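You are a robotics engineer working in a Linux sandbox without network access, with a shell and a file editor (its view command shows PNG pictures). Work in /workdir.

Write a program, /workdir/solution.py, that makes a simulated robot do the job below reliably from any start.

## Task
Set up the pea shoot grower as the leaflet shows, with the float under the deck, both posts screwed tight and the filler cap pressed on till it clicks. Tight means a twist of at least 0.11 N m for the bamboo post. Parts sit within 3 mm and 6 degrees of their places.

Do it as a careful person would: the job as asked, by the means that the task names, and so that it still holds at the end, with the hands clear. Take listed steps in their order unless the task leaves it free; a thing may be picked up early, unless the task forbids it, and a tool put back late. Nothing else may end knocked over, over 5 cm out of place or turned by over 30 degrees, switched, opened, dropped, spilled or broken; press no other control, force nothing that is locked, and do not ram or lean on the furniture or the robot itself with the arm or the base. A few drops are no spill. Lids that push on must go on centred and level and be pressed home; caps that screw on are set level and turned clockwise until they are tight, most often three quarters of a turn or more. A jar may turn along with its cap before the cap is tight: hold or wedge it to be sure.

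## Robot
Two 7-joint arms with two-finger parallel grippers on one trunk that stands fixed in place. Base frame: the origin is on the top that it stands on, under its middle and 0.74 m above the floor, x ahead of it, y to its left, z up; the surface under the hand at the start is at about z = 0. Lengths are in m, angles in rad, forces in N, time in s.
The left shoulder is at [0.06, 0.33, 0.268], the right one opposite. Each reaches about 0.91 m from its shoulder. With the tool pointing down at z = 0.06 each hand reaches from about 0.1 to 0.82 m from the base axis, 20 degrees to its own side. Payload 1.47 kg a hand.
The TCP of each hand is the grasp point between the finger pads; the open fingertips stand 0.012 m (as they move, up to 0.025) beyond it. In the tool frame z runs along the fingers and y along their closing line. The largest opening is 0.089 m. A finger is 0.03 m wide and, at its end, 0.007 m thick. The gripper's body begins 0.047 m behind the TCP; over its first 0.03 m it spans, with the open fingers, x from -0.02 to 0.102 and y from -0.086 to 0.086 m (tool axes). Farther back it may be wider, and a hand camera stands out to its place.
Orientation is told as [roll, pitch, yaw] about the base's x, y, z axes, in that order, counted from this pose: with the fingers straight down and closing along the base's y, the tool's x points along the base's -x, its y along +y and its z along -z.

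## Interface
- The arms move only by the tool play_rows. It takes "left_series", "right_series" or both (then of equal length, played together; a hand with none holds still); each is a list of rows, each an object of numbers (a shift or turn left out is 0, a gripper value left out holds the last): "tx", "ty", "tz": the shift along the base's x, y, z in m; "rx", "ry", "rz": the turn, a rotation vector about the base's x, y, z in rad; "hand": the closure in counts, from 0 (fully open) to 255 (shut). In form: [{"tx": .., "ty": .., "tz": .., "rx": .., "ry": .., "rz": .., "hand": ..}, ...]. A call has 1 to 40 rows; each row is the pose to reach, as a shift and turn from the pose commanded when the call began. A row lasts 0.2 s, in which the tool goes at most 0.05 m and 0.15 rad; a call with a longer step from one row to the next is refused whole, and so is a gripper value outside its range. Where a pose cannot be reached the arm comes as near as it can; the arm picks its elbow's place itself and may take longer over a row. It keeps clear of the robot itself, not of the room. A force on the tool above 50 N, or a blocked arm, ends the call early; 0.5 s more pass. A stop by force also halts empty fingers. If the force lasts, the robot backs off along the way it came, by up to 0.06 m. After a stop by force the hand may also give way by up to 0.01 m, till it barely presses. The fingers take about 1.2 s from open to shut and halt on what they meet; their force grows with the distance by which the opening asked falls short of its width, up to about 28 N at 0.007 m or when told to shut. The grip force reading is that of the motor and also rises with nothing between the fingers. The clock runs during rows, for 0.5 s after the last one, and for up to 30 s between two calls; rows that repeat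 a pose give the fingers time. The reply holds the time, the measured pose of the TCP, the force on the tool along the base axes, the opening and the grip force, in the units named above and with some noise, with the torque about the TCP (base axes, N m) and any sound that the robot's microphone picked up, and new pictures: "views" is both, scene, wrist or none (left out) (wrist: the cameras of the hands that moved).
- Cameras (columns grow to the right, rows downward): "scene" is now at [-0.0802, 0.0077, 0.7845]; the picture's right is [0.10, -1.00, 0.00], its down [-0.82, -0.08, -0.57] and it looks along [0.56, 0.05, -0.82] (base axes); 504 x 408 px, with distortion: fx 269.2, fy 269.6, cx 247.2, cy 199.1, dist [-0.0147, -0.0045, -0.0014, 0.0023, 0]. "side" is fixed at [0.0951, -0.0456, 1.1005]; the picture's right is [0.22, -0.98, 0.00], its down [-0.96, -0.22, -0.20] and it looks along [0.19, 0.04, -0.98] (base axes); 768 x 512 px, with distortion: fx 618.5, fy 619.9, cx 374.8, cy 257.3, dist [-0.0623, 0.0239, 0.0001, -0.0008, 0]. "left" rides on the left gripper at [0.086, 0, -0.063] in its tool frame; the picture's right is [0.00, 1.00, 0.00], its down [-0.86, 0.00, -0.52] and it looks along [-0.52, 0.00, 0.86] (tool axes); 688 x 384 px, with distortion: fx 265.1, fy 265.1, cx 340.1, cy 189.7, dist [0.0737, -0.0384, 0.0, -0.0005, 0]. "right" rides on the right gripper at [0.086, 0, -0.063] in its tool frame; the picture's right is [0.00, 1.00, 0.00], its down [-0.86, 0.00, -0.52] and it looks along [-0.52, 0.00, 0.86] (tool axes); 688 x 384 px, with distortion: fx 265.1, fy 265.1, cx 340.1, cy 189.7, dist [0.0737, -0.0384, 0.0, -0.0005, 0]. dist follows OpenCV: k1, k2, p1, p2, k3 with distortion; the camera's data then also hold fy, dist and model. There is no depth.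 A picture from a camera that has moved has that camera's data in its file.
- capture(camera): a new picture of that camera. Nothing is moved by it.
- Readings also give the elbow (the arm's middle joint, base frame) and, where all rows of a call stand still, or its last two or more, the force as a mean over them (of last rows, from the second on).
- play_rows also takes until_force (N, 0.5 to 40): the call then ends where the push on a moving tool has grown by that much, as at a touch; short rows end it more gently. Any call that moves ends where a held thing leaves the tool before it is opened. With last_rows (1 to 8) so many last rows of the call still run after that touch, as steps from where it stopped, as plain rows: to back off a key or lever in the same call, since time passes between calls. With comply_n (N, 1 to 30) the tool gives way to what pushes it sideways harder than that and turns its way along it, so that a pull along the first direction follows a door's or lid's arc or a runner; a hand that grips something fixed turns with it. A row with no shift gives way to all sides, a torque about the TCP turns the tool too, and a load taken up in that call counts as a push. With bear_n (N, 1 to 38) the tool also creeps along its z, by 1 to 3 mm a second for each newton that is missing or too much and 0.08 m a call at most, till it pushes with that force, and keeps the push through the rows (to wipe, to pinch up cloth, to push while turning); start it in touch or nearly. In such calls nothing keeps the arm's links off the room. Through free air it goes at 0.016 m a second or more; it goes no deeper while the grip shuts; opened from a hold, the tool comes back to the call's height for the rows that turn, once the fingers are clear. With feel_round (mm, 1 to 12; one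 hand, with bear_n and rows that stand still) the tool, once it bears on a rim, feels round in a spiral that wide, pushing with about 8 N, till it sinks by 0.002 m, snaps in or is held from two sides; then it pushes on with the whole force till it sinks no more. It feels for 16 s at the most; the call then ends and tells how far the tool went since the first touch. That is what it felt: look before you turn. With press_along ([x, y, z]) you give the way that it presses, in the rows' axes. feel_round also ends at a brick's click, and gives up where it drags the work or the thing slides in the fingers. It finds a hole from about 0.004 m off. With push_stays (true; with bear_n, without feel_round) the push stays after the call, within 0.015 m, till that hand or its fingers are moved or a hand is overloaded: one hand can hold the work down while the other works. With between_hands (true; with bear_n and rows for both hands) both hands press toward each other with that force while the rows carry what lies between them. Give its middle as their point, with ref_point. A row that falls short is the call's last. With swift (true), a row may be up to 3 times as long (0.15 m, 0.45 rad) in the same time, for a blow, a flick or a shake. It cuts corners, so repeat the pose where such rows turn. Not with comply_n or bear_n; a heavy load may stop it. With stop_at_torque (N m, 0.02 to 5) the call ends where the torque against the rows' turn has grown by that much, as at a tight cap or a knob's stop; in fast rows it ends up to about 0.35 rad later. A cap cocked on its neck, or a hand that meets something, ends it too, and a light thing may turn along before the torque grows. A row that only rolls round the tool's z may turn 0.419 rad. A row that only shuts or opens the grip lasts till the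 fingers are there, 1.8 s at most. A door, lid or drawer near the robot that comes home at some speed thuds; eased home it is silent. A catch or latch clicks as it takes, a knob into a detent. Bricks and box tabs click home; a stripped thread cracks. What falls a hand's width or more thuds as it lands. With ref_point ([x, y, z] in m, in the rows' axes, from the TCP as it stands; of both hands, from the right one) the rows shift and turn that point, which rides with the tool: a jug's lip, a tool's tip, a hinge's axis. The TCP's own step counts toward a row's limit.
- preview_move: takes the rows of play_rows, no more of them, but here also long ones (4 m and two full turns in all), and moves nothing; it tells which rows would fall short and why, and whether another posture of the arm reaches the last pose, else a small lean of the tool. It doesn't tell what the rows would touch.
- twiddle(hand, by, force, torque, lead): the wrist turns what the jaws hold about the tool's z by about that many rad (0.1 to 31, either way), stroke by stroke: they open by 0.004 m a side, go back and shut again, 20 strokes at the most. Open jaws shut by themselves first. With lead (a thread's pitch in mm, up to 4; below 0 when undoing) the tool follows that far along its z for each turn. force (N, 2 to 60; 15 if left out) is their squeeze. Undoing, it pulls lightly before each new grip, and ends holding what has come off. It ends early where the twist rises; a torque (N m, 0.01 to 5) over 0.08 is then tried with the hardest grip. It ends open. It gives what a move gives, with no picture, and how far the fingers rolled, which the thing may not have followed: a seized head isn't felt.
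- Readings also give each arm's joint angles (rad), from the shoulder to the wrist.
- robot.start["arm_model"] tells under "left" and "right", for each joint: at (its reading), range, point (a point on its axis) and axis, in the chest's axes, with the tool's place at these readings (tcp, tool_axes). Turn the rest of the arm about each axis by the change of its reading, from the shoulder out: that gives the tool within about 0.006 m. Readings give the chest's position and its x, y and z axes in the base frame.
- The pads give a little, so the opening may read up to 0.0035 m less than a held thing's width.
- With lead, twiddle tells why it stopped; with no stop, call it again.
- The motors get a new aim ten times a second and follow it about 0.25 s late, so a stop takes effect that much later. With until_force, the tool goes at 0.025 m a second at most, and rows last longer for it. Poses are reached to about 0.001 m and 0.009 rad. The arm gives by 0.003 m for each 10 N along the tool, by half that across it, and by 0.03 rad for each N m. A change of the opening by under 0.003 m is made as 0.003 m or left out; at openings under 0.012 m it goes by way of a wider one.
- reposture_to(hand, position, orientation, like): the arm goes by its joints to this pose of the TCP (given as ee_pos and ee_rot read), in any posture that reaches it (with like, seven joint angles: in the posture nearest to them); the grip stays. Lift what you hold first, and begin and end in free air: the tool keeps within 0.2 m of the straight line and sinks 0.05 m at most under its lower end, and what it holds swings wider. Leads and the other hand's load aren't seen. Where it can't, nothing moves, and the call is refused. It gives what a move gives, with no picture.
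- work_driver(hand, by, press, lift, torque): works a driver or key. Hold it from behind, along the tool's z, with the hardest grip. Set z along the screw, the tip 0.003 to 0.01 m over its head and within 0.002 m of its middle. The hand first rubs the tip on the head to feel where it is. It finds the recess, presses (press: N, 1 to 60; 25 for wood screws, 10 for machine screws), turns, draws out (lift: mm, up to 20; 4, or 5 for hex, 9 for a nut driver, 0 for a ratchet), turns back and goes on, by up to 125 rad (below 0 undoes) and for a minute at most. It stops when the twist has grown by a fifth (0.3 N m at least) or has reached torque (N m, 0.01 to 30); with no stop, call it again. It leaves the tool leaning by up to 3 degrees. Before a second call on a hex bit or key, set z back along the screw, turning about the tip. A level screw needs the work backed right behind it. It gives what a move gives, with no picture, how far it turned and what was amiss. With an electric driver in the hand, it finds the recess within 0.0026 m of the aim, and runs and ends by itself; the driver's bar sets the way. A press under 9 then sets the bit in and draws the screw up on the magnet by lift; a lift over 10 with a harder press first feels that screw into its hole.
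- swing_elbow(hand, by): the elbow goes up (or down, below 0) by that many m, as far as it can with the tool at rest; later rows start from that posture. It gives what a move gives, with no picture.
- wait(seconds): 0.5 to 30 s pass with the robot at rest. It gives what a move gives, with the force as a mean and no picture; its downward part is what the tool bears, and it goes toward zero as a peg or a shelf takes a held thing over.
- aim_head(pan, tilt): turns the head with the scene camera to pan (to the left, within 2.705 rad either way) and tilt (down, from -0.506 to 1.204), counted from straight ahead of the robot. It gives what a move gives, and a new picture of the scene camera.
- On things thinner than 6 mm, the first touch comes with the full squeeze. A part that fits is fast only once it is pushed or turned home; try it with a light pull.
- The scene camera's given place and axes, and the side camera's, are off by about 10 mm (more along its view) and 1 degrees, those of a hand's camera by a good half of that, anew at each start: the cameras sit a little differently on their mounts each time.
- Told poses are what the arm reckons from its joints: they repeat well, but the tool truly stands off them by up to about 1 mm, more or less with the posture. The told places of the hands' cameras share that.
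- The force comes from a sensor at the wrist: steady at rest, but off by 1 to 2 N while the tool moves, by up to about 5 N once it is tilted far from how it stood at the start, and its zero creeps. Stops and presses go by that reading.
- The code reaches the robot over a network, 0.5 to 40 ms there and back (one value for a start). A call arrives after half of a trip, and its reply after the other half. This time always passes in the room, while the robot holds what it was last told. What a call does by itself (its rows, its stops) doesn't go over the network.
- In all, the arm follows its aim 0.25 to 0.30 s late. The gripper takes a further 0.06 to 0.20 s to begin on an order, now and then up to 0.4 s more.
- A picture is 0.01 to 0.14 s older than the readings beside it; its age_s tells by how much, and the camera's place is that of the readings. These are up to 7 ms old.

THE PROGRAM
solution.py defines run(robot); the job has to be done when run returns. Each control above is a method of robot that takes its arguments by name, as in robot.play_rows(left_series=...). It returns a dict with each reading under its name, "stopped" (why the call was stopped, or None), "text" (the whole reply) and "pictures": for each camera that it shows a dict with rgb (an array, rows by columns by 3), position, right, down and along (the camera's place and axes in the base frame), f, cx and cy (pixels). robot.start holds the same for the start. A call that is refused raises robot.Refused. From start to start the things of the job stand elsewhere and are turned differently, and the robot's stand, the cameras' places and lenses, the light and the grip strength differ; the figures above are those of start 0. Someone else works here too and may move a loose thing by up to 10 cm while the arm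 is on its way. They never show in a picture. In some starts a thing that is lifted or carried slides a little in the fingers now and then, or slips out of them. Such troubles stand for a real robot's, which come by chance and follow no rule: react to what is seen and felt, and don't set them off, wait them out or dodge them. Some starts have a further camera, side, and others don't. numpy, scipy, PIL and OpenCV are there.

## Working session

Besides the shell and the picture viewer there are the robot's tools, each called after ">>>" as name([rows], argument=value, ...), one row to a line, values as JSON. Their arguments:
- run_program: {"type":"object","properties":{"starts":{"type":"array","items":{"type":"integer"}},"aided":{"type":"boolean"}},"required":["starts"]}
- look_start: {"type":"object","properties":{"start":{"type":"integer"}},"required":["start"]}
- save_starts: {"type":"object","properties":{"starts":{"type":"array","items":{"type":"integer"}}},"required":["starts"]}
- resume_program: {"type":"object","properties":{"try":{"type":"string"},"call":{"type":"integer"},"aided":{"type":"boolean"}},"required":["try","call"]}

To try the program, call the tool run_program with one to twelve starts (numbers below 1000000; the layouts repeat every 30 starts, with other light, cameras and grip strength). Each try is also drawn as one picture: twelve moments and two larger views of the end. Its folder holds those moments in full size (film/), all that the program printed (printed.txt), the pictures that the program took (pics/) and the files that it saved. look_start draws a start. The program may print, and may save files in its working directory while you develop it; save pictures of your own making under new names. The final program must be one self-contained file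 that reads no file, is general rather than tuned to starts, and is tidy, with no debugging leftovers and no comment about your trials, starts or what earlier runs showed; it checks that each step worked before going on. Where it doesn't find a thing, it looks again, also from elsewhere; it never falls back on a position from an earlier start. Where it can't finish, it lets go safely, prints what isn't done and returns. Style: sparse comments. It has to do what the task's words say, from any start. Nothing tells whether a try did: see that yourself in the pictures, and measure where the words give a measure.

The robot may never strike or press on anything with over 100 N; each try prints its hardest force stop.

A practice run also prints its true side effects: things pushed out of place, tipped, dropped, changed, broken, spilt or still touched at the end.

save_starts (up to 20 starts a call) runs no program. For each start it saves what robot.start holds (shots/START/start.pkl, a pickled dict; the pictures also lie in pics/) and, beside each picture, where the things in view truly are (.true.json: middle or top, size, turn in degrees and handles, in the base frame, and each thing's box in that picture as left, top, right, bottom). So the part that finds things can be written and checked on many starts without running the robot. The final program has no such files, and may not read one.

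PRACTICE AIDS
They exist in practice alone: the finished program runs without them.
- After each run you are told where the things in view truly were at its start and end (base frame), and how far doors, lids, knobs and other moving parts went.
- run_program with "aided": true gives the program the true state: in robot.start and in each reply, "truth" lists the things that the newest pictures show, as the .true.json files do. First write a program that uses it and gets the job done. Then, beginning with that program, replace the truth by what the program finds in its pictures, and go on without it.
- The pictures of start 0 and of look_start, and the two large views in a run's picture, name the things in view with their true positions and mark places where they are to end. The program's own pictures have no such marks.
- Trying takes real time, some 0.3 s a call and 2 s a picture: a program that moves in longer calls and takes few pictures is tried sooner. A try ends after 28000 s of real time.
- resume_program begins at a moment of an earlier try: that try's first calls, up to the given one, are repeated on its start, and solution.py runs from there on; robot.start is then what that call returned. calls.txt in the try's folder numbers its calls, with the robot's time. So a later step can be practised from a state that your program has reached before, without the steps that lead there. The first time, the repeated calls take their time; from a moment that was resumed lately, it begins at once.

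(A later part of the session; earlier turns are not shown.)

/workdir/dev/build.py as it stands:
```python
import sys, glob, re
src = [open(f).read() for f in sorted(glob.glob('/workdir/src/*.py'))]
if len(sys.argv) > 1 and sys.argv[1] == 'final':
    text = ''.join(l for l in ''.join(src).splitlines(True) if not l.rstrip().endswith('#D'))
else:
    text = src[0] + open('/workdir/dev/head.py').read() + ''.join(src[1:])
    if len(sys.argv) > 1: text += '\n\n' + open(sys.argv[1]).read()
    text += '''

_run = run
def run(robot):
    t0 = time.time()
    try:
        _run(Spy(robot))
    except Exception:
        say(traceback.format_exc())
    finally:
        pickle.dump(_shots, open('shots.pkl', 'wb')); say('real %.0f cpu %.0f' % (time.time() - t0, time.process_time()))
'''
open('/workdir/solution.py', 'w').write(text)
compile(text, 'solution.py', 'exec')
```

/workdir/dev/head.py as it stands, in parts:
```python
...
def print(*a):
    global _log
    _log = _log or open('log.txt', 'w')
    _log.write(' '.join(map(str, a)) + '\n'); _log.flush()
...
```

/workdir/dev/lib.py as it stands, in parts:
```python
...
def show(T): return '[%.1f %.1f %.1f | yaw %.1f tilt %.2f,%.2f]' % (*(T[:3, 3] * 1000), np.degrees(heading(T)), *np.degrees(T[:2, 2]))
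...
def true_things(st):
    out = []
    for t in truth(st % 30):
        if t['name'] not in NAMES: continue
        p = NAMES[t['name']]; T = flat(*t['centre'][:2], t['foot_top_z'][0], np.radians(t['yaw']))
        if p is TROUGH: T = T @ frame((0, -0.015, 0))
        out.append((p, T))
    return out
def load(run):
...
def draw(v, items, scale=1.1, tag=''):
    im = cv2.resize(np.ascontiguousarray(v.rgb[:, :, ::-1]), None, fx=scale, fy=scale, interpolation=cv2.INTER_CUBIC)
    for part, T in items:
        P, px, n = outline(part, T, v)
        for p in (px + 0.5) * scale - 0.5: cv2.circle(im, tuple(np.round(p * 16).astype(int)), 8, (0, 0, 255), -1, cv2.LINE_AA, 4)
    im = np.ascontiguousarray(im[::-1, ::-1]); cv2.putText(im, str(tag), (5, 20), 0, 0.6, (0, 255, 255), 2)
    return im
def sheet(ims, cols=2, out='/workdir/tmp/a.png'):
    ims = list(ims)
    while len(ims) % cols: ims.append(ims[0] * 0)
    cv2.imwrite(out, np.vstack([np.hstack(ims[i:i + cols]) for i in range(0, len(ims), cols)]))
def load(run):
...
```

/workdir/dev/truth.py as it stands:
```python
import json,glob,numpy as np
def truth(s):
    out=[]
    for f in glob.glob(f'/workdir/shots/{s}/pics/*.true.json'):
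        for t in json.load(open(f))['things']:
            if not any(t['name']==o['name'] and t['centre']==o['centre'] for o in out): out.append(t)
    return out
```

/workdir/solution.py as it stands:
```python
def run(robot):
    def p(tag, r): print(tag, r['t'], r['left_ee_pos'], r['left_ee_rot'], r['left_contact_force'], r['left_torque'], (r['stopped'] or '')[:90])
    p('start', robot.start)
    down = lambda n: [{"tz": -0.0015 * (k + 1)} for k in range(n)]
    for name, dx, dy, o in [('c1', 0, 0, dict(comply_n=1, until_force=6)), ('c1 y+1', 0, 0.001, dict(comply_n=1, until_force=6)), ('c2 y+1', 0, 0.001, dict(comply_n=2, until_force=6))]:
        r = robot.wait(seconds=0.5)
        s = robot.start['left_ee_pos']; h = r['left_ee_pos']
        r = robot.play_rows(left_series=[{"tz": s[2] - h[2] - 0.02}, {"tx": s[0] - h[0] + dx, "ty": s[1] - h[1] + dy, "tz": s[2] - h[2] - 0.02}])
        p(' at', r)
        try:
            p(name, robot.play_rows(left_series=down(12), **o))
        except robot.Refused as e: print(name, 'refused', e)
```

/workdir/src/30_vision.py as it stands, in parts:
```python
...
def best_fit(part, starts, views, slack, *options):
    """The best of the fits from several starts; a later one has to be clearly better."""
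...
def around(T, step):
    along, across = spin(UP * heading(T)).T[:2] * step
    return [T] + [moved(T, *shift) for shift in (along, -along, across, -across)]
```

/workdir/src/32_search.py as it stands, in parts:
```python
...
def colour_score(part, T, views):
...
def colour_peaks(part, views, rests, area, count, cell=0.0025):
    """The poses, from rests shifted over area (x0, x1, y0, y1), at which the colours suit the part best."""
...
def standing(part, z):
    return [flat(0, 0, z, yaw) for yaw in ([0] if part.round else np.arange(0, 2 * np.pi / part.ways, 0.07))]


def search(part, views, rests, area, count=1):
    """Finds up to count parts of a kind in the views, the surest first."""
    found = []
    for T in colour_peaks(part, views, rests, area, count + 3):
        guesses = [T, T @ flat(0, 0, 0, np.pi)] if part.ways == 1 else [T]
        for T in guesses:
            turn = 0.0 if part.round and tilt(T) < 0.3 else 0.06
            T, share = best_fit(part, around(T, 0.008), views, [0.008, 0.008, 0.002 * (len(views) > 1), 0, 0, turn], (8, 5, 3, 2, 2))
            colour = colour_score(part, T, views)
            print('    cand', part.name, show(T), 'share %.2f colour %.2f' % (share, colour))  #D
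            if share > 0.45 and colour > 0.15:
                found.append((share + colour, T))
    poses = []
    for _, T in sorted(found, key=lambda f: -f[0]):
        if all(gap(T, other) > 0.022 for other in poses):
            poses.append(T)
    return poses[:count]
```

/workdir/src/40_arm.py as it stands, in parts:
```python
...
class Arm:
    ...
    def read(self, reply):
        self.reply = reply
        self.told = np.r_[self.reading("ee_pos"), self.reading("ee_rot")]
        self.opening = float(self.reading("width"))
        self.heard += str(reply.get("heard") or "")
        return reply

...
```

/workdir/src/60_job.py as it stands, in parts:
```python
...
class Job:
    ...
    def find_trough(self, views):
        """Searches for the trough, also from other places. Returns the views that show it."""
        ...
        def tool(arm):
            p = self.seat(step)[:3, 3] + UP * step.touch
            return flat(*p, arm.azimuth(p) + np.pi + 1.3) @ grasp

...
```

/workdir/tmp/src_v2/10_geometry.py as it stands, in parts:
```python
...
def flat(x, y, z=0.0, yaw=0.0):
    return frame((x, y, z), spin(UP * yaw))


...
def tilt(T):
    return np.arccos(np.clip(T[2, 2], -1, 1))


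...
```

```bash
cd /workdir && cat src/40_arm.py src/50_plan.py; cat dev/head.py; cat dev/lib.py; cat tmp/sv2.py; cat tmp/dry.py
```

```text
OPEN = 0.0888
GRID = np.r_[[MM] * 3, [np.radians(0.5)] * 3]
ROW_KEYS = ("tx", "ty", "tz", "rx", "ry", "rz")


class Failed(Exception):
    pass


def posed(numbers):
    return frame(numbers[:3], Rotation.from_euler("xyz", numbers[3:]).as_matrix() @ DOWN)


def facing(T):
    return heading(T[:3, :3] @ DOWN)


def turn_between(A, B):
    return Rotation.from_matrix(B[:3, :3] @ A[:3, :3].T).as_rotvec()


class Arm:
    def __init__(self, robot, side):
        self.robot, self.side = robot, side
        self.sign = 1 if side == "left" else -1
        self.shoulder = np.array([0.06, 0.33 * self.sign])
        self.mount, self.bias, self.wood, self.heard = np.zeros(6), np.zeros(6), None, ""
        self.read(robot.start)

    def read(self, reply):
        self.reply = reply
        self.told = np.r_[self.reading("ee_pos"), self.reading("ee_rot")]
        self.opening = float(self.reading("width"))
        self.heard += str(reply.get("heard") or "")
        return reply

    def reading(self, name):
        return np.array(self.reply[f"{self.side}_{name}"], float)

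    @property
    def pose(self):
        return nudged(posed(self.told), self.bias, self.told[:3])

    def azimuth(self, p):
        return np.arctan2(p[1] - self.shoulder[1], p[0] - self.shoulder[0])

    def twist(self, T):
        """About the last joint's angle: zero when the camera faces the arm's own shoulder."""
        return wrap(facing(T) - self.azimuth(T[:3, 3]) - np.pi)

    def between(self, A, B, stride):
        """Poses along the line from A to B, turning the way that the wrist's range allows."""
        t = np.linspace(0, 1, 101)[:, None]
        p = A[:3, 3] + t * (B[:3, 3] - A[:3, 3])
        twists = self.twist(A), self.twist(B)
        yaw = self.azimuth(p.T)[:, None] + np.pi + twists[0] + t * (twists[1] - twists[0])
        leans = [Rotation.from_matrix(spin(-UP * facing(T)) @ T[:3, :3] @ DOWN).as_rotvec() for T in (A, B)]
        turns = Rotation.from_rotvec(yaw * UP) * Rotation.from_rotvec(leans[0] + t * (leans[1] - leans[0]))
        steps = np.maximum(np.linalg.norm(np.diff(p, axis=0), axis=1) / stride, (turns[1:] * turns[:-1].inv()).magnitude() / 0.12)
        run = np.r_[0, np.cumsum(steps + 1e-9)]
        at = np.interp(np.linspace(0, run[-1], int(np.ceil(run[-1] - 1e-3)) + 1)[1:-1], run, t[:, 0])
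        return [frame(A[:3, 3] + s * (B[:3, 3] - A[:3, 3]), R @ DOWN) for s, R in zip(at, Slerp(t[:, 0], turns)(np.r_[at, 1]).as_matrix())] + [B]

    def rows(self, poses):
        here, turn, rows = self.pose, np.zeros(3), []
        for T in poses:
            short = turn_between(here, T)
            turn = min(short, short - 2 * np.pi * unit(short), key=lambda r: np.linalg.norm(r - turn))
            rows.append(dict(zip(ROW_KEYS, map(float, np.r_[T[:3, 3] - here[:3, 3], turn]))))
        return rows

    def play(self, rows, **options):
        """Tells whether the tool met the force asked for; any other stop is a failure."""
        stopped = self.read(self.robot.play_rows(**{self.side + "_series": rows}, **options))["stopped"]
        if stopped and "as was asked" not in stopped:
            raise Failed(stopped)
        return bool(stopped)

    def follow(self, poses, opening=None, views=None, **options):
        while poses:
            turned = np.cumsum([np.linalg.norm(turn_between(A, B)) for A, B in zip([self.pose] + poses, poses)])
            n = min(40, np.searchsorted(turned, 2.8))
            rows, poses = self.rows(poses[:n]), poses[n:]
            if opening is not None:
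                rows[0]["hand"] = self.counts(opening)
            if self.play(rows, **({"views": views} if views and not poses else {}), **options):
                return True
            if poses:
                poses = self.between(self.pose, poses[0], 0.04) + poses[1:]
        return False

    def move(self, *targets, stride=0.04, hold=0, **options):
        """Goes through the targets. Tells whether a touch ended the move."""
        poses = []
        for A, B in zip((self.pose,) + targets, targets):
            poses += self.between(A, B, stride) + [B]
        return self.follow(poses[:-1] + [poses[-1]] * hold, **options)

    def snapped(self, T, point=np.zeros(3)):
        """The pose that the motors can hold and that best puts the tool's point where T has it."""
        T = nudged(T, -self.bias, T[:3, 3])
        angles = wrap(Rotation.from_matrix(T[:3, :3] @ DOWN).as_euler("xyz") - self.told[3:])
        S = posed(np.r_[0, 0, 0, self.told[3:] + np.round(angles / GRID[3:]) * GRID[3:]])
        S[:3, 3] = self.told[:3] + np.round((apply(T, point) - apply(S, point) - self.told[:3]) / MM) * MM
        return nudged(S, self.bias, S[:3, 3])

    def reaches(self, *targets):
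        poses = []
        for A, B in zip((self.pose,) + targets, targets):
            poses += self.between(A, B, 0.04)[::-5][::-1]
        reply = self.robot.preview_move(**{self.side + "_series": self.rows(poses[-40:])})
        if 'every row' not in reply['text']: print('  preview', reply['text'][:300])  #D
        return not any("fall short" in key and value for key, value in reply.items())

    @staticmethod
    def counts(opening):
        return int(np.clip(round((OPEN - opening) / OPEN * 255), 0, 255))

    def grip(self, opening):
        self.play([{"hand": self.counts(opening)}, {}])

    def holds(self, hold):
        return abs(self.opening - hold.width) < 0.004 and self.reading("gripper_force") > 0.5

    def clasp(self, hold):
        """Shuts the fingers on a part; on a soft one only as far as it takes to feel it."""
        if not hold.soft:
            return self.grip(0)
        for opening in hold.width - np.array([1.4, 2.1, 2.8, 3.5]) * MM:
            self.grip(opening + 0.004)
            self.grip(opening)
            if self.reading("gripper_force") > 1.3:
                return

    def look(self, *targets, **options):
        """Moves, comes to rest and takes a picture with the hand's camera."""
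        self.move(*(targets or [self.pose]), hold=2, views="wrist", **options)
        pictures = self.reply.get("pictures") or {}
        picture = pictures.get(self.side) or self.robot.capture(camera=self.side)["pictures"][self.side]
        view = View(picture, self.mount, self.opening)
        view.wood = self.wood
        self.bias = np.r_[view.tool[:3, 3] - self.told[:3], turn_between(posed(self.told), view.tool)]
        keep_view(self, picture)  #D
        return view

    def unwind(self):
        """Brings the arm into its plain posture, elbow up, over its own side of the table."""
        joints = self.reading("joint angles")
        if abs(self.sign * joints[6] - self.twist(self.pose)) > 2 or abs(self.twist(self.pose)) > 2.9 or abs(self.told[1]) > 0.55:
            self.read(self.robot.reposture_to(hand=self.side, position=[0.36, 0.36 * self.sign, 0.33], orientation=[0, 0, 0.6 * self.sign],
                                              like=[0, -0.4, 0, 2.1, 0, 1.4, -2.5]))

    def viewpoint(self, x, y, z, yaw, lean=0.0, ahead=0.0):
        """A pose given for the left arm, mirrored for the right; ahead swings the fingers forward."""
        return frame((x, y * self.sign, z), spin([0, -ahead, 0]) @ tool_axes(yaw * self.sign, lean))


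class Thing:
    def __init__(self, part, pose):
        self.part, self.look, self.pose, self.turned = part, part, pose, 0.0


class Body:
    """Convex solids that ride with the tool."""

    def __init__(self, solids):
        planes = [np.unique(np.round(ConvexHull(s).equations, 5), axis=0) for s in solids]
        self.planes, self.first = np.vstack(planes), np.cumsum([0] + [len(p) for p in planes[:-1]])
        self.corners = np.vstack(solids)
        self.low, self.high = self.corners.min(0) - 0.03, self.corners.max(0) + 0.03

    def clearance(self, T, cloud, floor=0.0):
        q = apply(inverse(T), cloud)
        q = q[((q > self.low) & (q < self.high)).all(1)]
        nearest = np.maximum.reduceat(q @ self.planes[:, :3].T + self.planes[:, 3], self.first, axis=1).min(initial=0.03)
        return min(nearest, apply(T, self.corners)[:, 2].min() - floor)


def palm_solids(opening):
    w = opening / MM / 2
    return [box(-10, 10, -w - 47, w + 47, -75, -42), np.r_[box(-24, 28, -52, 52, -46, -45), box(-38, 38, -55, 55, -145, -95)],
            box(-56, -30, -17, 17, -122, -78), box(20, 110, -20, 20, -105, -50), box(-52, 52, -52, 52, -330, -145)]


class Hold:
    """Where a part is gripped: the point that the fingertips reach and its width there (mm)."""

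    def __init__(self, point, width, soft=False, turns=(0.0,)):
        self.point, self.width, self.soft, self.turns = np.array(point) * MM, width * MM, soft, turns
        self.wide, self.loose = self.width + 0.014, self.width + 0.008

    def grasp(self, turn, lean):
        """The tool's pose in the part's frame."""
        R = tool_axes(turn, lean)
        pads = self.point + UP * (0.008 * np.cos(lean) + (0 if self.soft else self.dip(lean)))
        return frame(pads - R[:, 2] * (fingertip(self.width) - 0.008), R)

    @staticmethod
    def dip(lean):
        """How much lower the fingertips' corners reach when the tool leans."""
        return min(0.016 * abs(np.sin(lean)), 0.005)


BALANCED = np.arctan2(-NECK[1], -NECK[0]) + np.pi / 2
HOLDS = {FLOAT: Hold((0, 0, 58), 5), CAP: Hold((0, 0, 6), 31), POST: Hold((0, 0, 90), 22), POT: Hold((0, 0, 47), 54),
         SEEDLING: Hold((0, 0, 40), 36, soft=True), DOME: Hold((0, 0, 68), 17.5), RAIL: Hold((-20, 0, 1.5), 24),
         DECK: Hold((*NECK, 8.5), 22, turns=[BALANCED + half + off for half in (0, np.pi) for off in (0, -0.4, 0.4)])}


def strain(arm, T):
    """How awkward a tool pose is for the arm; infinite where it is out of reach."""
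    wrist = T[:3, 3] - 0.27 * T[:3, 2] - np.r_[arm.shoulder, 0.268]
    near, twist = np.linalg.norm(wrist[:2]), abs(arm.twist(T))
    if near < 0.185 or np.linalg.norm(wrist) > 0.71 or twist > 2.85:
        return np.inf
    return max(0.215 - near, 0) * 30 + max(twist - 2.3, 0) * 2 + 0.03 * twist


def ranked_poses(arm, part, pose, grasp, opening, cloud, tried=()):
    """The tool poses that hold the part at pose in that grasp, with their costs, best first."""
    fingers, palm = Body(finger_solids(opening)), Body(palm_solids(opening))
    cloud = cloud[np.linalg.norm(cloud[:, :2] - pose[:2, 3], axis=1) < 0.3]
    ranked = []
    for k in range(part.ways):
        T = pose @ flat(0, 0, 0, 2 * np.pi * k / part.ways) @ grasp
        cost = strain(arm, T) + sum(gap(T, other) < 0.02 and np.linalg.norm(turn_between(T, other)) < 0.6 for other in tried)
        if cost < np.inf:
            close, wide = fingers.clearance(T, cloud, -0.004), palm.clearance(T, cloud, 0.012)
            if close > 0.0005 and wide > 0.003:
                ranked.append((cost + 2 * max(1 - close / 0.006, 0) + 2 * max(1 - wide / 0.02, 0), T))
    return sorted(ranked, key=lambda r: r[0])


def route(arm, goal, cloud, opening, load=()):
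    """Waypoints up, across and down to goal, crossing at the least height that is clear."""
    here = arm.pose
    body = Body(finger_solids(opening) + palm_solids(opening) + list(load))
    for height in np.arange(min(here[2, 3], goal[2, 3]), 0.42, 0.015):
        A, B = (moved(T, z=max(height - T[2, 3], 0)) for T in (here, goal))
        if all(body.clearance(T, cloud, 0.015) > 0.016 for T in [A] + arm.between(A, B, 0.02)):
            break
    return [T for T, other in ((A, here), (B, goal)) if T[2, 3] > other[2, 3] + MM] + [goal]

import pickle, time, builtins, traceback
np.set_printoptions(linewidth=220, suppress=True, precision=4)
_log = None
_shots = []
def print(*a):
    global _log
    _log = _log or open('log.txt', 'w')
    _log.write(' '.join(map(str, a)) + '\n'); _log.flush()
def say(*a):
    print(*a); builtins.print(*a)
def show(T):
    return '[%.1f %.1f %.1f | yaw %.1f tilt %.2f,%.2f]' % (*(T[:3, 3] * 1000), np.degrees(heading(T)), *np.degrees(T[:2, 2]))
def keep_view(arm, picture):
    print('  view', len(_shots), arm.side, 'bias', np.round(arm.bias * 1000, 1))
    _shots.append((str(len(_shots)), arm.side, picture, {k: v for k, v in arm.reply.items() if k != 'pictures'}, arm.mount))
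class Spy:
    def __init__(s, robot): s._r = robot; s.start = robot.start; s.Refused = robot.Refused; s.n = 0
    def __getattr__(s, name):
        f = getattr(s._r, name)
        def call(**k):
            s.n += 1
            r = f(**k)
            if name in ('preview_move', 'capture'): return r
            h = k.get('hand') or ('left' if 'left_series' in k else 'right')
            o = {a: (len(b) if a.endswith('series') else b) for a, b in k.items()}
            plain = ('ee_pos', 'ee_rot', 'contact_force', 'torque', 'width', 'gripper_force', 'joint angles', 'elbow', 'mean force', "tool's z of")
            extra = {a: b for a, b in r.items() if a not in ('t', 'text', 'pictures', 'truth', 'chest position', 'chest axes', 'head pan, tilt') and not a.endswith(plain) and b is not None}
            print('#%d t%.0f' % (s.n, r['t']), name, o, '->', r[h + '_ee_pos'], r[h + '_ee_rot'], 'F', r.get(h + '_mean force', r[h + '_contact_force']), 'M', r[h + '_torque'], 'w', r[h + '_width'], r[h + '_gripper_force'], 'j', np.round(r[h + '_joint angles'], 1), extra or '')
            return r
        return call
_states = {}
def dump(job):
    ix = lambda s: -1 if s is BASE else STEPS.index(s)
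    _states[job.robot.n] = dict(fitted=[(ix(s), t.pose) for s, t in job.fitted.items()], loose=[(t.part.name, t.pose) for t in job.loose], board=job.board[::3].astype('f4'),
                                arms=[(a.mount.copy(), a.wood, a.bias.copy()) for a in job.arms], arm=job.arms.index(job.arm), views=len(_shots))
    print('STATE', job.robot.n); pickle.dump(_states, open('states.pkl', 'wb'))
def restore(robot, n, st):
    job = Job(robot); robot.n = n; P = {p.name: p for p in HOLDS}
    for i, T in st['fitted']:
        s = BASE if i < 0 else STEPS[i]; job.fitted[s] = Thing(s.part, T); job.fitted[s].look = SEATED.get(s.part, s.part)
    job.loose = [Thing(P[k], T) for k, T in st['loose']]; job.board = st['board'].astype(float); job.arm = job.arms[st['arm']]
    for a, (m, w, b) in zip(job.arms, st['arms']): a.mount, a.wood, a.bias = m, w, b
    return job
import sys, glob, pickle, json, time
sys.path.insert(0, '/workdir/dev')
for f in sorted(glob.glob('/workdir/src/*.py')):
    exec(compile(''.join(l if not l.rstrip().endswith('#D') else '\n' for l in open(f)), f, 'exec'))
np.set_printoptions(linewidth=220, suppress=True, precision=2)
from truth import truth
def show(T): return '[%.1f %.1f %.1f | yaw %.1f tilt %.2f,%.2f]' % (*(T[:3, 3] * 1000), np.degrees(heading(T)), *np.degrees(T[:2, 2]))
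NAMES = {'grower trough': TROUGH, 'water float': FLOAT, 'pot deck': DECK, 'plant pot': POT, 'seedling': SEEDLING, 'seedling dome': DOME, 'bamboo rail': RAIL, 'filler cap': CAP, 'bamboo post': POST}
def true_things(st):
    out = []
    for t in truth(st % 30):
        if t['name'] not in NAMES: continue
        p = NAMES[t['name']]; T = flat(*t['centre'][:2], t['foot_top_z'][0], np.radians(t['yaw']))
        if p is TROUGH: T = T @ frame((0, -0.015, 0))
        out.append((p, T))
    return out
def load(run):
    S = pickle.load(open(f'/workdir/runs/{run}/shots.pkl', 'rb'))
    M = {}
    for l in open(f'/workdir/runs/{run}/log.txt'):
        if l.startswith('MOUNT'): M[l.split()[1]] = np.array(l[l.index('[') + 1:l.index(']')].split(), float) / 1000
    V = []
    for s in S:
        v = View(s[2], M.get(s[1], s[4]), s[3][s[1] + '_width']); v.side = s[1]; v.reply = s[3]; V.append(v)
    return V
def draw(v, items, scale=1.1, tag=''):
    im = cv2.resize(np.ascontiguousarray(v.rgb[:, :, ::-1]), None, fx=scale, fy=scale, interpolation=cv2.INTER_CUBIC)
    for part, T in items:
        P, px, n = outline(part, T, v)
        for p in (px + 0.5) * scale - 0.5: cv2.circle(im, tuple(np.round(p * 16).astype(int)), 8, (0, 0, 255), -1, cv2.LINE_AA, 4)
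    im = np.ascontiguousarray(im[::-1, ::-1]); cv2.putText(im, str(tag), (5, 20), 0, 0.6, (0, 255, 255), 2)
    return im
def sheet(ims, cols=2, out='/workdir/tmp/a.png'):
    ims = list(ims)
    while len(ims) % cols: ims.append(ims[0] * 0)
    cv2.imwrite(out, np.vstack([np.hstack(ims[i:i + cols]) for i in range(0, len(ims), cols)]))
def load(run):
    S = pickle.load(open(f'/workdir/runs/{run}/shots.pkl', 'rb')); V = []
    try: st = pickle.load(open(f'/workdir/runs/{run}/states.pkl', 'rb')); st = st[min(st)]['arms']
    except OSError: st = None
    M = {l.split()[1]: np.array(l[l.index('[') + 1:l.index(']')].split(), float) / 1000 for l in open(f'/workdir/runs/{run}/log.txt') if l.startswith('MOUNT')}
    for s in S:
        k = int(s[1] == 'right')
        v = View(s[2], st[k][0] if st else M.get(s[1], s[4]), s[3][s[1] + '_width']); v.side = s[1]; v.reply = s[3]; v.wood = st[k][1] if st else None; V.append(v)
    return V
def states(run): return list(pickle.load(open(f'/workdir/runs/{run}/states.pkl', 'rb')).values())
def crop(v, p, items=(), half=(66, 66), s=3, tag='', gain=1.0):
    c = v.project(np.array(p)); x0, y0 = np.round(c - half)
    Mx = np.array([[s, 0, -x0 * s + (s - 1) / 2], [0, s, -y0 * s + (s - 1) / 2]], float)
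    im = cv2.warpAffine(np.ascontiguousarray(v.rgb[:, :, ::-1]), Mx, (int(2 * half[0] * s), int(2 * half[1] * s)), flags=cv2.INTER_CUBIC)
    im = (255 * (im / 255.) ** (1 / gain)).astype(np.uint8)
    for part, T in items:
        P, px, n = outline(part, T, v, 5)
        for q in px @ Mx[:, :2].T + Mx[:, 2]: cv2.circle(im, tuple(np.round(q * 16).astype(int)), 20, (0, 0, 255), -1, cv2.LINE_AA, 4)
    im = np.ascontiguousarray(im[::-1, ::-1]); cv2.putText(im, str(tag), (3, 15), 0, 0.5, (0, 255, 255), 1)
    return im
def truth_of(v, part=None, near=None):
    out = []
    for t in v.reply.get('truth') or []:
        if t['name'] in NAMES and (part is None or NAMES[t['name']] is part): out.append(t)
    if near is not None: out = sorted(out, key=lambda t: np.linalg.norm(np.array(t['centre']) - near))[:1]
    return out
exec(open('/workdir/dev/lib.py').read())
import os
from multiprocessing import Pool
RUNS=[r for r in sorted(os.listdir('/workdir/runs')) if r[:3] in sys.argv[1:]]
class R:
    start={f'{s}_{k}':v for s in('left','right') for k,v in dict(ee_pos=[0,0,0],ee_rot=[0,0,0],width=.08).items()}
def one(run):
    t0=time.process_time()
    V=load(run); st=int(run.split('start')[1]); job=Job(R()); tt=true_things(st); out=run
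    for arm in job.arms[::-1]:
        job.arm=arm
        vs=[v for v in V[:22] if v.side==arm.side]
        job.find_trough(vs[:1]); T=[T for p,T in tt if p is TROUGH][0]
        out+=' tr %.1f'%(gap(T,job.fitted[BASE].pose)*1000)
        job.survey([v for v in vs if abs(v.tool[1,3])>0.3][:2],KIT[arm.side])
    out+=' | '+' '.join('%s %.0f'%(p.name[:2],min([gap(T,t.pose)*1000 for t in job.loose if t.part is p],default=999)) for p,T in tt if p is not TROUGH)
    return out+' cpu %.0f'%(time.process_time()-t0)
if __name__=='__main__':
  with Pool(2) as P: print('\n'.join(P.map(one,RUNS)))
exec(open('/workdir/dev/lib.py').read())
import builtins
class R:
    Refused = KeyError
    def __init__(s): s.start = pickle.load(open('/workdir/shots/0/start.pkl', 'rb'))
Arm.reaches = lambda s, *a: True
Job.use = lambda s, a: setattr(s, 'arm', a)
for st in eval(sys.argv[1]):
    j = Job(R()); tt = true_things(st)
    j.fitted[BASE] = Thing(TROUGH, [T for p, T in tt if p is TROUGH][0]); j.loose = [Thing(p, T) for p, T in tt if p is not TROUGH]
    out = []; t0 = time.time()
    for step in STEPS:
        th = min((t for t in j.loose if t.part is step.part), key=lambda t: abs(t.pose[1, 3]), default=None)
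        if th is None: out.append('none'); j.fitted[step] = Thing(step.part, j.seat(step)); continue
        try:
            A, B = j.plan(step, th); out.append('%s%+.2f' % (j.arm.side[0], np.arcsin(-A[2, 0] * -1)))
        except Failed: out.append('FAIL')
        j.loose.remove(th); th.pose = j.seat(step); j.fitted[step] = th
        if step.part is POST: out[-1] += '(%.2f)' % np.linalg.norm(th.pose[:2, 3] - j.arms[0].shoulder)
    print(st, ' '.join(out), '%.0fs' % (time.time() - t0))
```

```bash
cd /workdir && sed -i 's/^Job.use = .*/Job.use = lambda s, a: setattr(s, "arm", a)\nJob.inspect = lambda s: None/' tmp/dry.py && OMP_NUM_THREADS=1 python3 tmp/dry.py "[5,6,8,27]" 2>&1 | tail -8
cat > tmp/m1.py <<'E'
exec(open('/workdir/dev/lib.py').read())
class R:
    start={f'{s}_{k}':v for s in('left','right') for k,v in dict(ee_pos=[0,0,0],ee_rot=[0,0,0],width=.08).items()}
V=load('016_start36'); tt=true_things(36); T0=[T for p,T in tt if p is TROUGH][0]
vs=[v for v in V[:22] if v.side=='right']
print(show(T0))
for T in colour_peaks(TROUGH, vs[:1], standing(TROUGH,0),(0.12,0.55,-0.3,0.35),4):
    for G in (T, T@flat(0,0,0,np.pi)):
        print('peak',show(G))
        for S in around(G,0.008):
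            F,s=fit(TROUGH,S,vs[:1],[0.008,0.008,0,0,0,0.06],(8,5,3,2,2)); print('    ',show(F),'%.2f'%s)
job=Job(R()); job.arm=job.arms[1]; job.find_trough(vs[:1]); F=job.fitted[BASE].pose
T,s=best_fit(TROUGH, around(F,0.005), vs[:1],[0.003,0.003,0.002,0,0,0.02]); print('level',show(T),s)
V2=load('015_start0'); tt=true_things(0)
vs2=[v for v in V2[:22] if v.side=='right' and abs(v.tool[1,3])>0.3][:2]
area=(0.1,0.6,-0.68,0.05)
for p,T in tt:
    if p is POT: print('true',show(T), fit(POT,T,vs2,[0.008,0.008,0.002,0,0,0])[1], colour_score(POT,T,vs2))
for T in colour_peaks(POT,vs2,standing(POT,0.004),area,8):
    F,s=best_fit(POT,around(T,0.008),vs2,[0.008,0.008,0.002,0,0,0],(8,5,3,2,2)); print(show(T),show(F),'%.2f %.2f'%(s,colour_score(POT,F,vs2)))
sheet([draw(vs[0],[(TROUGH,F)]),draw(vs[0],[(TROUGH,T0)])]+[draw(v,[(p,T) for p,T in tt if p is POT]) for v in vs2])
E
OMP_NUM_THREADS=1 python3 tmp/m1.py
```

```text
5 l-0.15 l-0.15 l+0.00 l-0.15(0.34) l+0.00(0.53) r-0.30 r+0.00 r-0.15 r-0.30 r-0.15 r-0.30 r+0.00 r+0.00 r+0.00 l+0.00 2s
6 l-0.30 l+0.15 l-0.15 l-0.15(0.29) l+0.00(0.48) r-0.30 r+0.00 r-0.45 r-0.30 r-0.15 r-0.30 r+0.00 r+0.00 r+0.15 l+0.00 2s
8 l-0.30 l-0.15 l-0.30 l-0.30(0.45) l-0.15(0.27) r-0.30 r+0.00 r-0.30 r-0.30 r-0.15 r-0.30 r+0.00 r+0.00 r+0.00 l+0.00 2s
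27 l+0.15 l+0.15 l-0.15 l+0.00(0.24) l+0.00(0.37) r-0.30 r+0.00 r-0.30 r-0.30 r-0.15 r-0.30 r+0.00 r+0.00 r+0.00 l+0.00 2s
[315.6 4.0 0.0 | yaw -21.0 tilt 0.00,0.00]
peak [317.5 0.0 0.0 | yaw -19.1 tilt 0.00,0.00]
     [320.0 1.2 0.0 | yaw -20.6 tilt 0.00,0.00] 0.77
     [329.0 -2.2 0.0 | yaw -20.5 tilt 0.00,0.00] 0.69
     [312.2 4.2 0.0 | yaw -20.6 tilt 0.00,0.00] 0.75
     [320.0 1.2 0.0 | yaw -20.6 tilt 0.00,0.00] 0.76
     [320.0 1.2 0.0 | yaw -20.5 tilt 0.00,0.00] 0.75
peak [317.5 0.0 0.0 | yaw 160.9 tilt 0.00,0.00]
     [320.0 1.2 0.0 | yaw 159.4 tilt 0.00,0.00] 0.61
     [312.1 4.1 0.0 | yaw 159.3 tilt 0.00,0.00] 0.59
     [329.0 -2.2 0.0 | yaw 159.4 tilt 0.00,0.00] 0.57
     [318.3 -3.2 0.0 | yaw 159.2 tilt 0.00,0.00] 0.46
     [320.0 1.2 0.0 | yaw 159.4 tilt 0.00,0.00] 0.61
peak [310.0 -20.0 0.0 | yaw -19.1 tilt 0.00,0.00]
     [309.1 -27.2 0.0 | yaw -18.6 tilt 0.00,0.00] 0.18
     [319.1 -30.8 0.0 | yaw -18.6 tilt 0.00,0.00] 0.20
     [302.7 -24.8 0.0 | yaw -18.6 tilt 0.00,0.00] 0.17
     [311.8 -19.2 0.0 | yaw -18.1 tilt 0.00,0.00] 0.16
     [309.0 -27.2 0.0 | yaw -18.6 tilt 0.00,0.00] 0.18
peak [310.0 -20.0 0.0 | yaw 160.9 tilt 0.00,0.00]
     [311.8 -20.7 0.0 | yaw 159.6 tilt 0.00,0.00] 0.12
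     [303.8 -17.9 0.0 | yaw 159.4 tilt 0.00,0.00] 0.11
     [321.0 -23.9 0.0 | yaw 160.0 tilt 0.00,0.00] 0.12
     [309.0 -28.2 0.0 | yaw 159.6 tilt 0.00,0.00] 0.11
     [318.3 -3.2 0.0 | yaw 159.2 tilt 0.00,0.00] 0.47
peak [150.0 55.0 0.0 | yaw -15.1 tilt 0.00,0.00]
     [148.3 60.2 0.0 | yaw -16.6 tilt 0.00,0.00] 0.26
     [160.2 59.9 0.0 | yaw -19.7 tilt 0.00,0.00] 0.36
     [144.9 61.4 0.0 | yaw -16.7 tilt 0.00,0.00] 0.25
     [150.2 60.7 0.0 | yaw -15.4 tilt 0.00,0.00] 0.26
     [148.7 53.1 0.0 | yaw -14.8 tilt 0.00,0.00] 0.21
peak [150.0 55.0 0.0 | yaw 164.9 tilt 0.00,0.00]
     [149.8 54.3 0.0 | yaw 164.2 tilt 0.00,0.00] 0.18
     [142.4 56.4 0.0 | yaw 164.6 tilt 0.00,0.00] 0.17
     [157.1 52.5 0.0 | yaw 164.0 tilt 0.00,0.00] 0.18
     [149.4 49.9 0.0 | yaw 165.3 tilt 0.00,0.00] 0.08
     [151.5 60.8 0.0 | yaw 164.0 tilt 0.00,0.00] 0.19
peak [550.0 62.5 0.0 | yaw 160.4 tilt 0.00,0.00]
     [550.0 62.5 0.0 | yaw 160.4 tilt 0.00,0.00] 0.00
     [542.5 65.2 0.0 | yaw 160.4 tilt 0.00,0.00] 0.00
     [557.5 59.8 0.0 | yaw 160.4 tilt 0.00,0.00] 0.00
     [547.3 55.0 0.0 | yaw 160.4 tilt 0.00,0.00] 0.00
     [552.7 70.0 0.0 | yaw 160.4 tilt 0.00,0.00] 0.00
peak [550.0 62.5 0.0 | yaw -19.6 tilt 0.00,0.00]
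     [550.0 62.5 0.0 | yaw -19.6 tilt 0.00,0.00] 0.00
     [557.5 59.8 0.0 | yaw -19.6 tilt 0.00,0.00] 0.00
     [542.5 65.2 0.0 | yaw -19.6 tilt 0.00,0.00] 0.00
     [552.7 70.0 0.0 | yaw -19.6 tilt 0.00,0.00] 0.00
     [547.3 55.0 0.0 | yaw -19.6 tilt 0.00,0.00] 0.00
level [316.0 2.8 -0.2 | yaw -20.6 tilt 0.00,0.00] 0.9515418502202643
true [351.0 -200.0 4.0 | yaw -87.0 tilt 0.00,0.00] 0.7438330271502951 0.20027992
true [318.0 -279.0 4.0 | yaw -31.0 tilt 0.00,0.00] 0.8981486980048917 0.26421207
true [360.0 -370.0 4.0 | yaw -87.0 tilt 0.00,0.00] 0.983940161485534 0.3471974
[360.0 -370.0 4.0 | yaw 0.0 tilt 0.00,0.00] [361.1 -369.5 2.3 | yaw 0.0 tilt 0.00,0.00] 0.98 0.32
[317.5 -277.5 4.0 | yaw 0.0 tilt 0.00,0.00] [319.2 -278.6 3.4 | yaw 0.0 tilt 0.00,0.00] 0.90 0.28
[357.5 -202.5 4.0 | yaw 0.0 tilt 0.00,0.00] [355.3 -204.2 3.5 | yaw 0.0 tilt 0.00,0.00] 0.45 0.23
[340.0 -380.0 4.0 | yaw 0.0 tilt 0.00,0.00] [346.9 -377.8 3.7 | yaw 0.0 tilt 0.00,0.00] 0.36 0.20
[295.0 -280.0 4.0 | yaw 0.0 tilt 0.00,0.00] [295.1 -279.5 3.9 | yaw 0.0 tilt 0.00,0.00] 0.18 0.22
[337.5 -200.0 4.0 | yaw 0.0 tilt 0.00,0.00] [339.5 -198.4 3.8 | yaw 0.0 tilt 0.00,0.00] 0.22 0.14
[360.0 -390.0 4.0 | yaw 0.0 tilt 0.00,0.00] [361.0 -376.7 4.1 | yaw 0.0 tilt 0.00,0.00] 0.42 0.21
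[380.0 -375.0 4.0 | yaw 0.0 tilt 0.00,0.00] [366.8 -373.3 4.2 | yaw 0.0 tilt 0.00,0.00] 0.39 0.23
```

View /workdir/tmp/a.png

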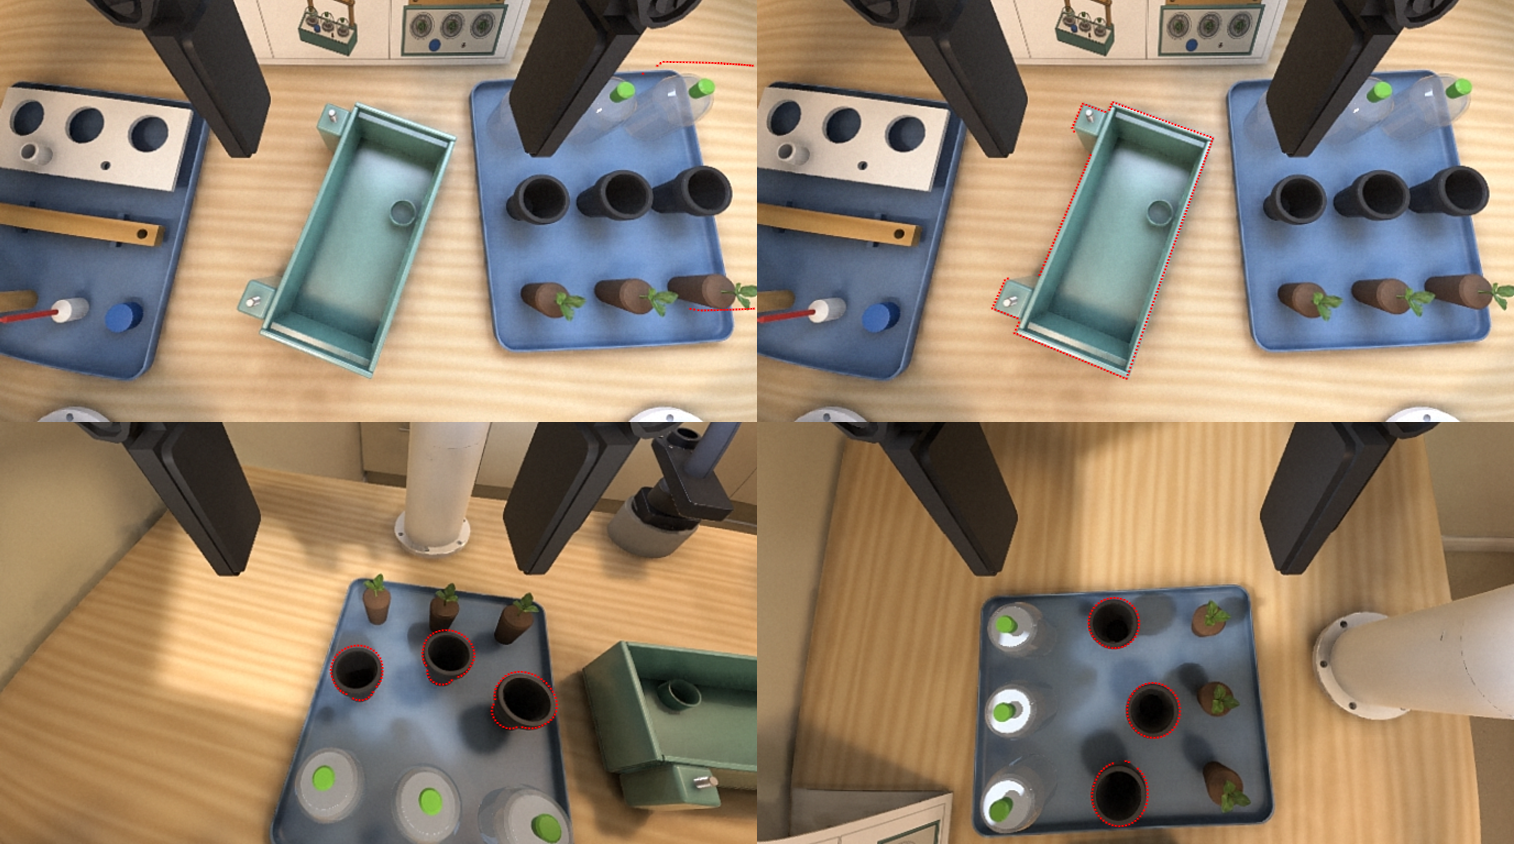

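```bash
cd /workdir && python3 - <<'E'
import re
p='src/32_search.py'; s=open(p).read()
old="""            turn = 0.0 if part.round and tilt(T) < 0.3 else 0.06
            T, share = best_fit(part, around(T, 0.008), views, [0.008, 0.008, 0.002 * (len(views) > 1), 0, 0, turn], (8, 5, 3, 2, 2))
"""
new="""            slack = [0.008, 0.008, 0.002 * (len(views) > 1), 0, 0, 0.0 if part.round and tilt(T) < 0.3 else 0.06]
            T, share = best_fit(part, around(T, 0.008), views, slack, (8, 5, 3, 2, 2))
            if 0.3 < share < 0.85:
                T, share = best_fit(part, around(T, 0.004), views, slack, (3, 2, 2))
"""
assert old in s; open(p,'w').write(s.replace(old,new))
E
OMP_NUM_THREADS=1 timeout 570 python3 tmp/sv2.py 015 016
```

```text
015_start0 tr 0.8 tr 0.8 | fl 2 de 0 po 1 se 2 do 1 po 1 se 1 do 1 po 1 se 1 do 1 ra 1 fi 0 po 0 po 1 cpu 10
015_start31 tr 0.2 tr 1.2 | fl 1 de 1 po 1 se 1 do 1 po 1 se 0 do 1 po 1 se 1 do 1 ra 1 fi 1 po 1 po 1 cpu 10
015_start32 tr 1.0 tr 0.8 | fl 1 de 1 po 1 se 2 do 2 po 1 se 2 do 1 po 2 se 2 do 2 ra 0 fi 1 po 2 po 2 cpu 10
016_start33 tr 1.5 tr 1.4 | fl 2 de 2 po 1 se 1 do 0 po 1 se 1 do 1 po 0 se 1 do 1 ra 2 fi 1 po 2 po 3 cpu 10
016_start34 tr 0.4 tr 1.1 | fl 1 de 1 po 1 se 1 do 1 po 1 se 1 do 1 po 1 se 1 do 1 ra 1 fi 2 po 1 po 1 cpu 10
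016_start35 tr 0.7 tr 1.2 | fl 2 de 1 po 1 se 2 do 1 po 2 se 1 do 1 po 2 se 2 do 1 ra 2 fi 2 po 1 po 1 cpu 10
016_start36 tr 1.3 tr 2.2 | fl 1 de 1 po 1 se 1 do 2 po 2 se 2 do 1 po 1 se 1 do 2 ra 0 fi 1 po 1 po 1 cpu 10
016_start37 tr 1.2 tr 0.7 | fl 1 de 1 po 1 se 1 do 2 po 1 se 2 do 2 po 1 se 1 do 2 ra 1 fi 1 po 1 po 1 cpu 10
016_start38 tr 1.1 tr 1.5 | fl 1 de 2 po 1 se 1 do 2 po 0 se 1 do 0 po 1 se 1 do 1 ra 1 fi 2 po 1 po 1 cpu 9
016_start49 tr 0.8 tr 1.9 | fl 0 de 2 po 0 se 1 do 2 po 1 se 1 do 1 po 1 se 2 do 1 ra 1 fi 2 po 2 po 1 cpu 10
016_start57 tr 0.7 tr 1.4 | fl 0 de 1 po 1 se 1 do 1 po 1 se 1 do 1 po 1 se 1 do 0 ra 1 fi 1 po 0 po 0 cpu 10
```

```bash
cd /workdir && python3 dev/build.py && python3 -m pyflakes solution.py 2>/dev/null | head; python3 -c "import ast;ast.parse(open('solution.py').read())"; grep -c . solution.py
```

```text
1024
```

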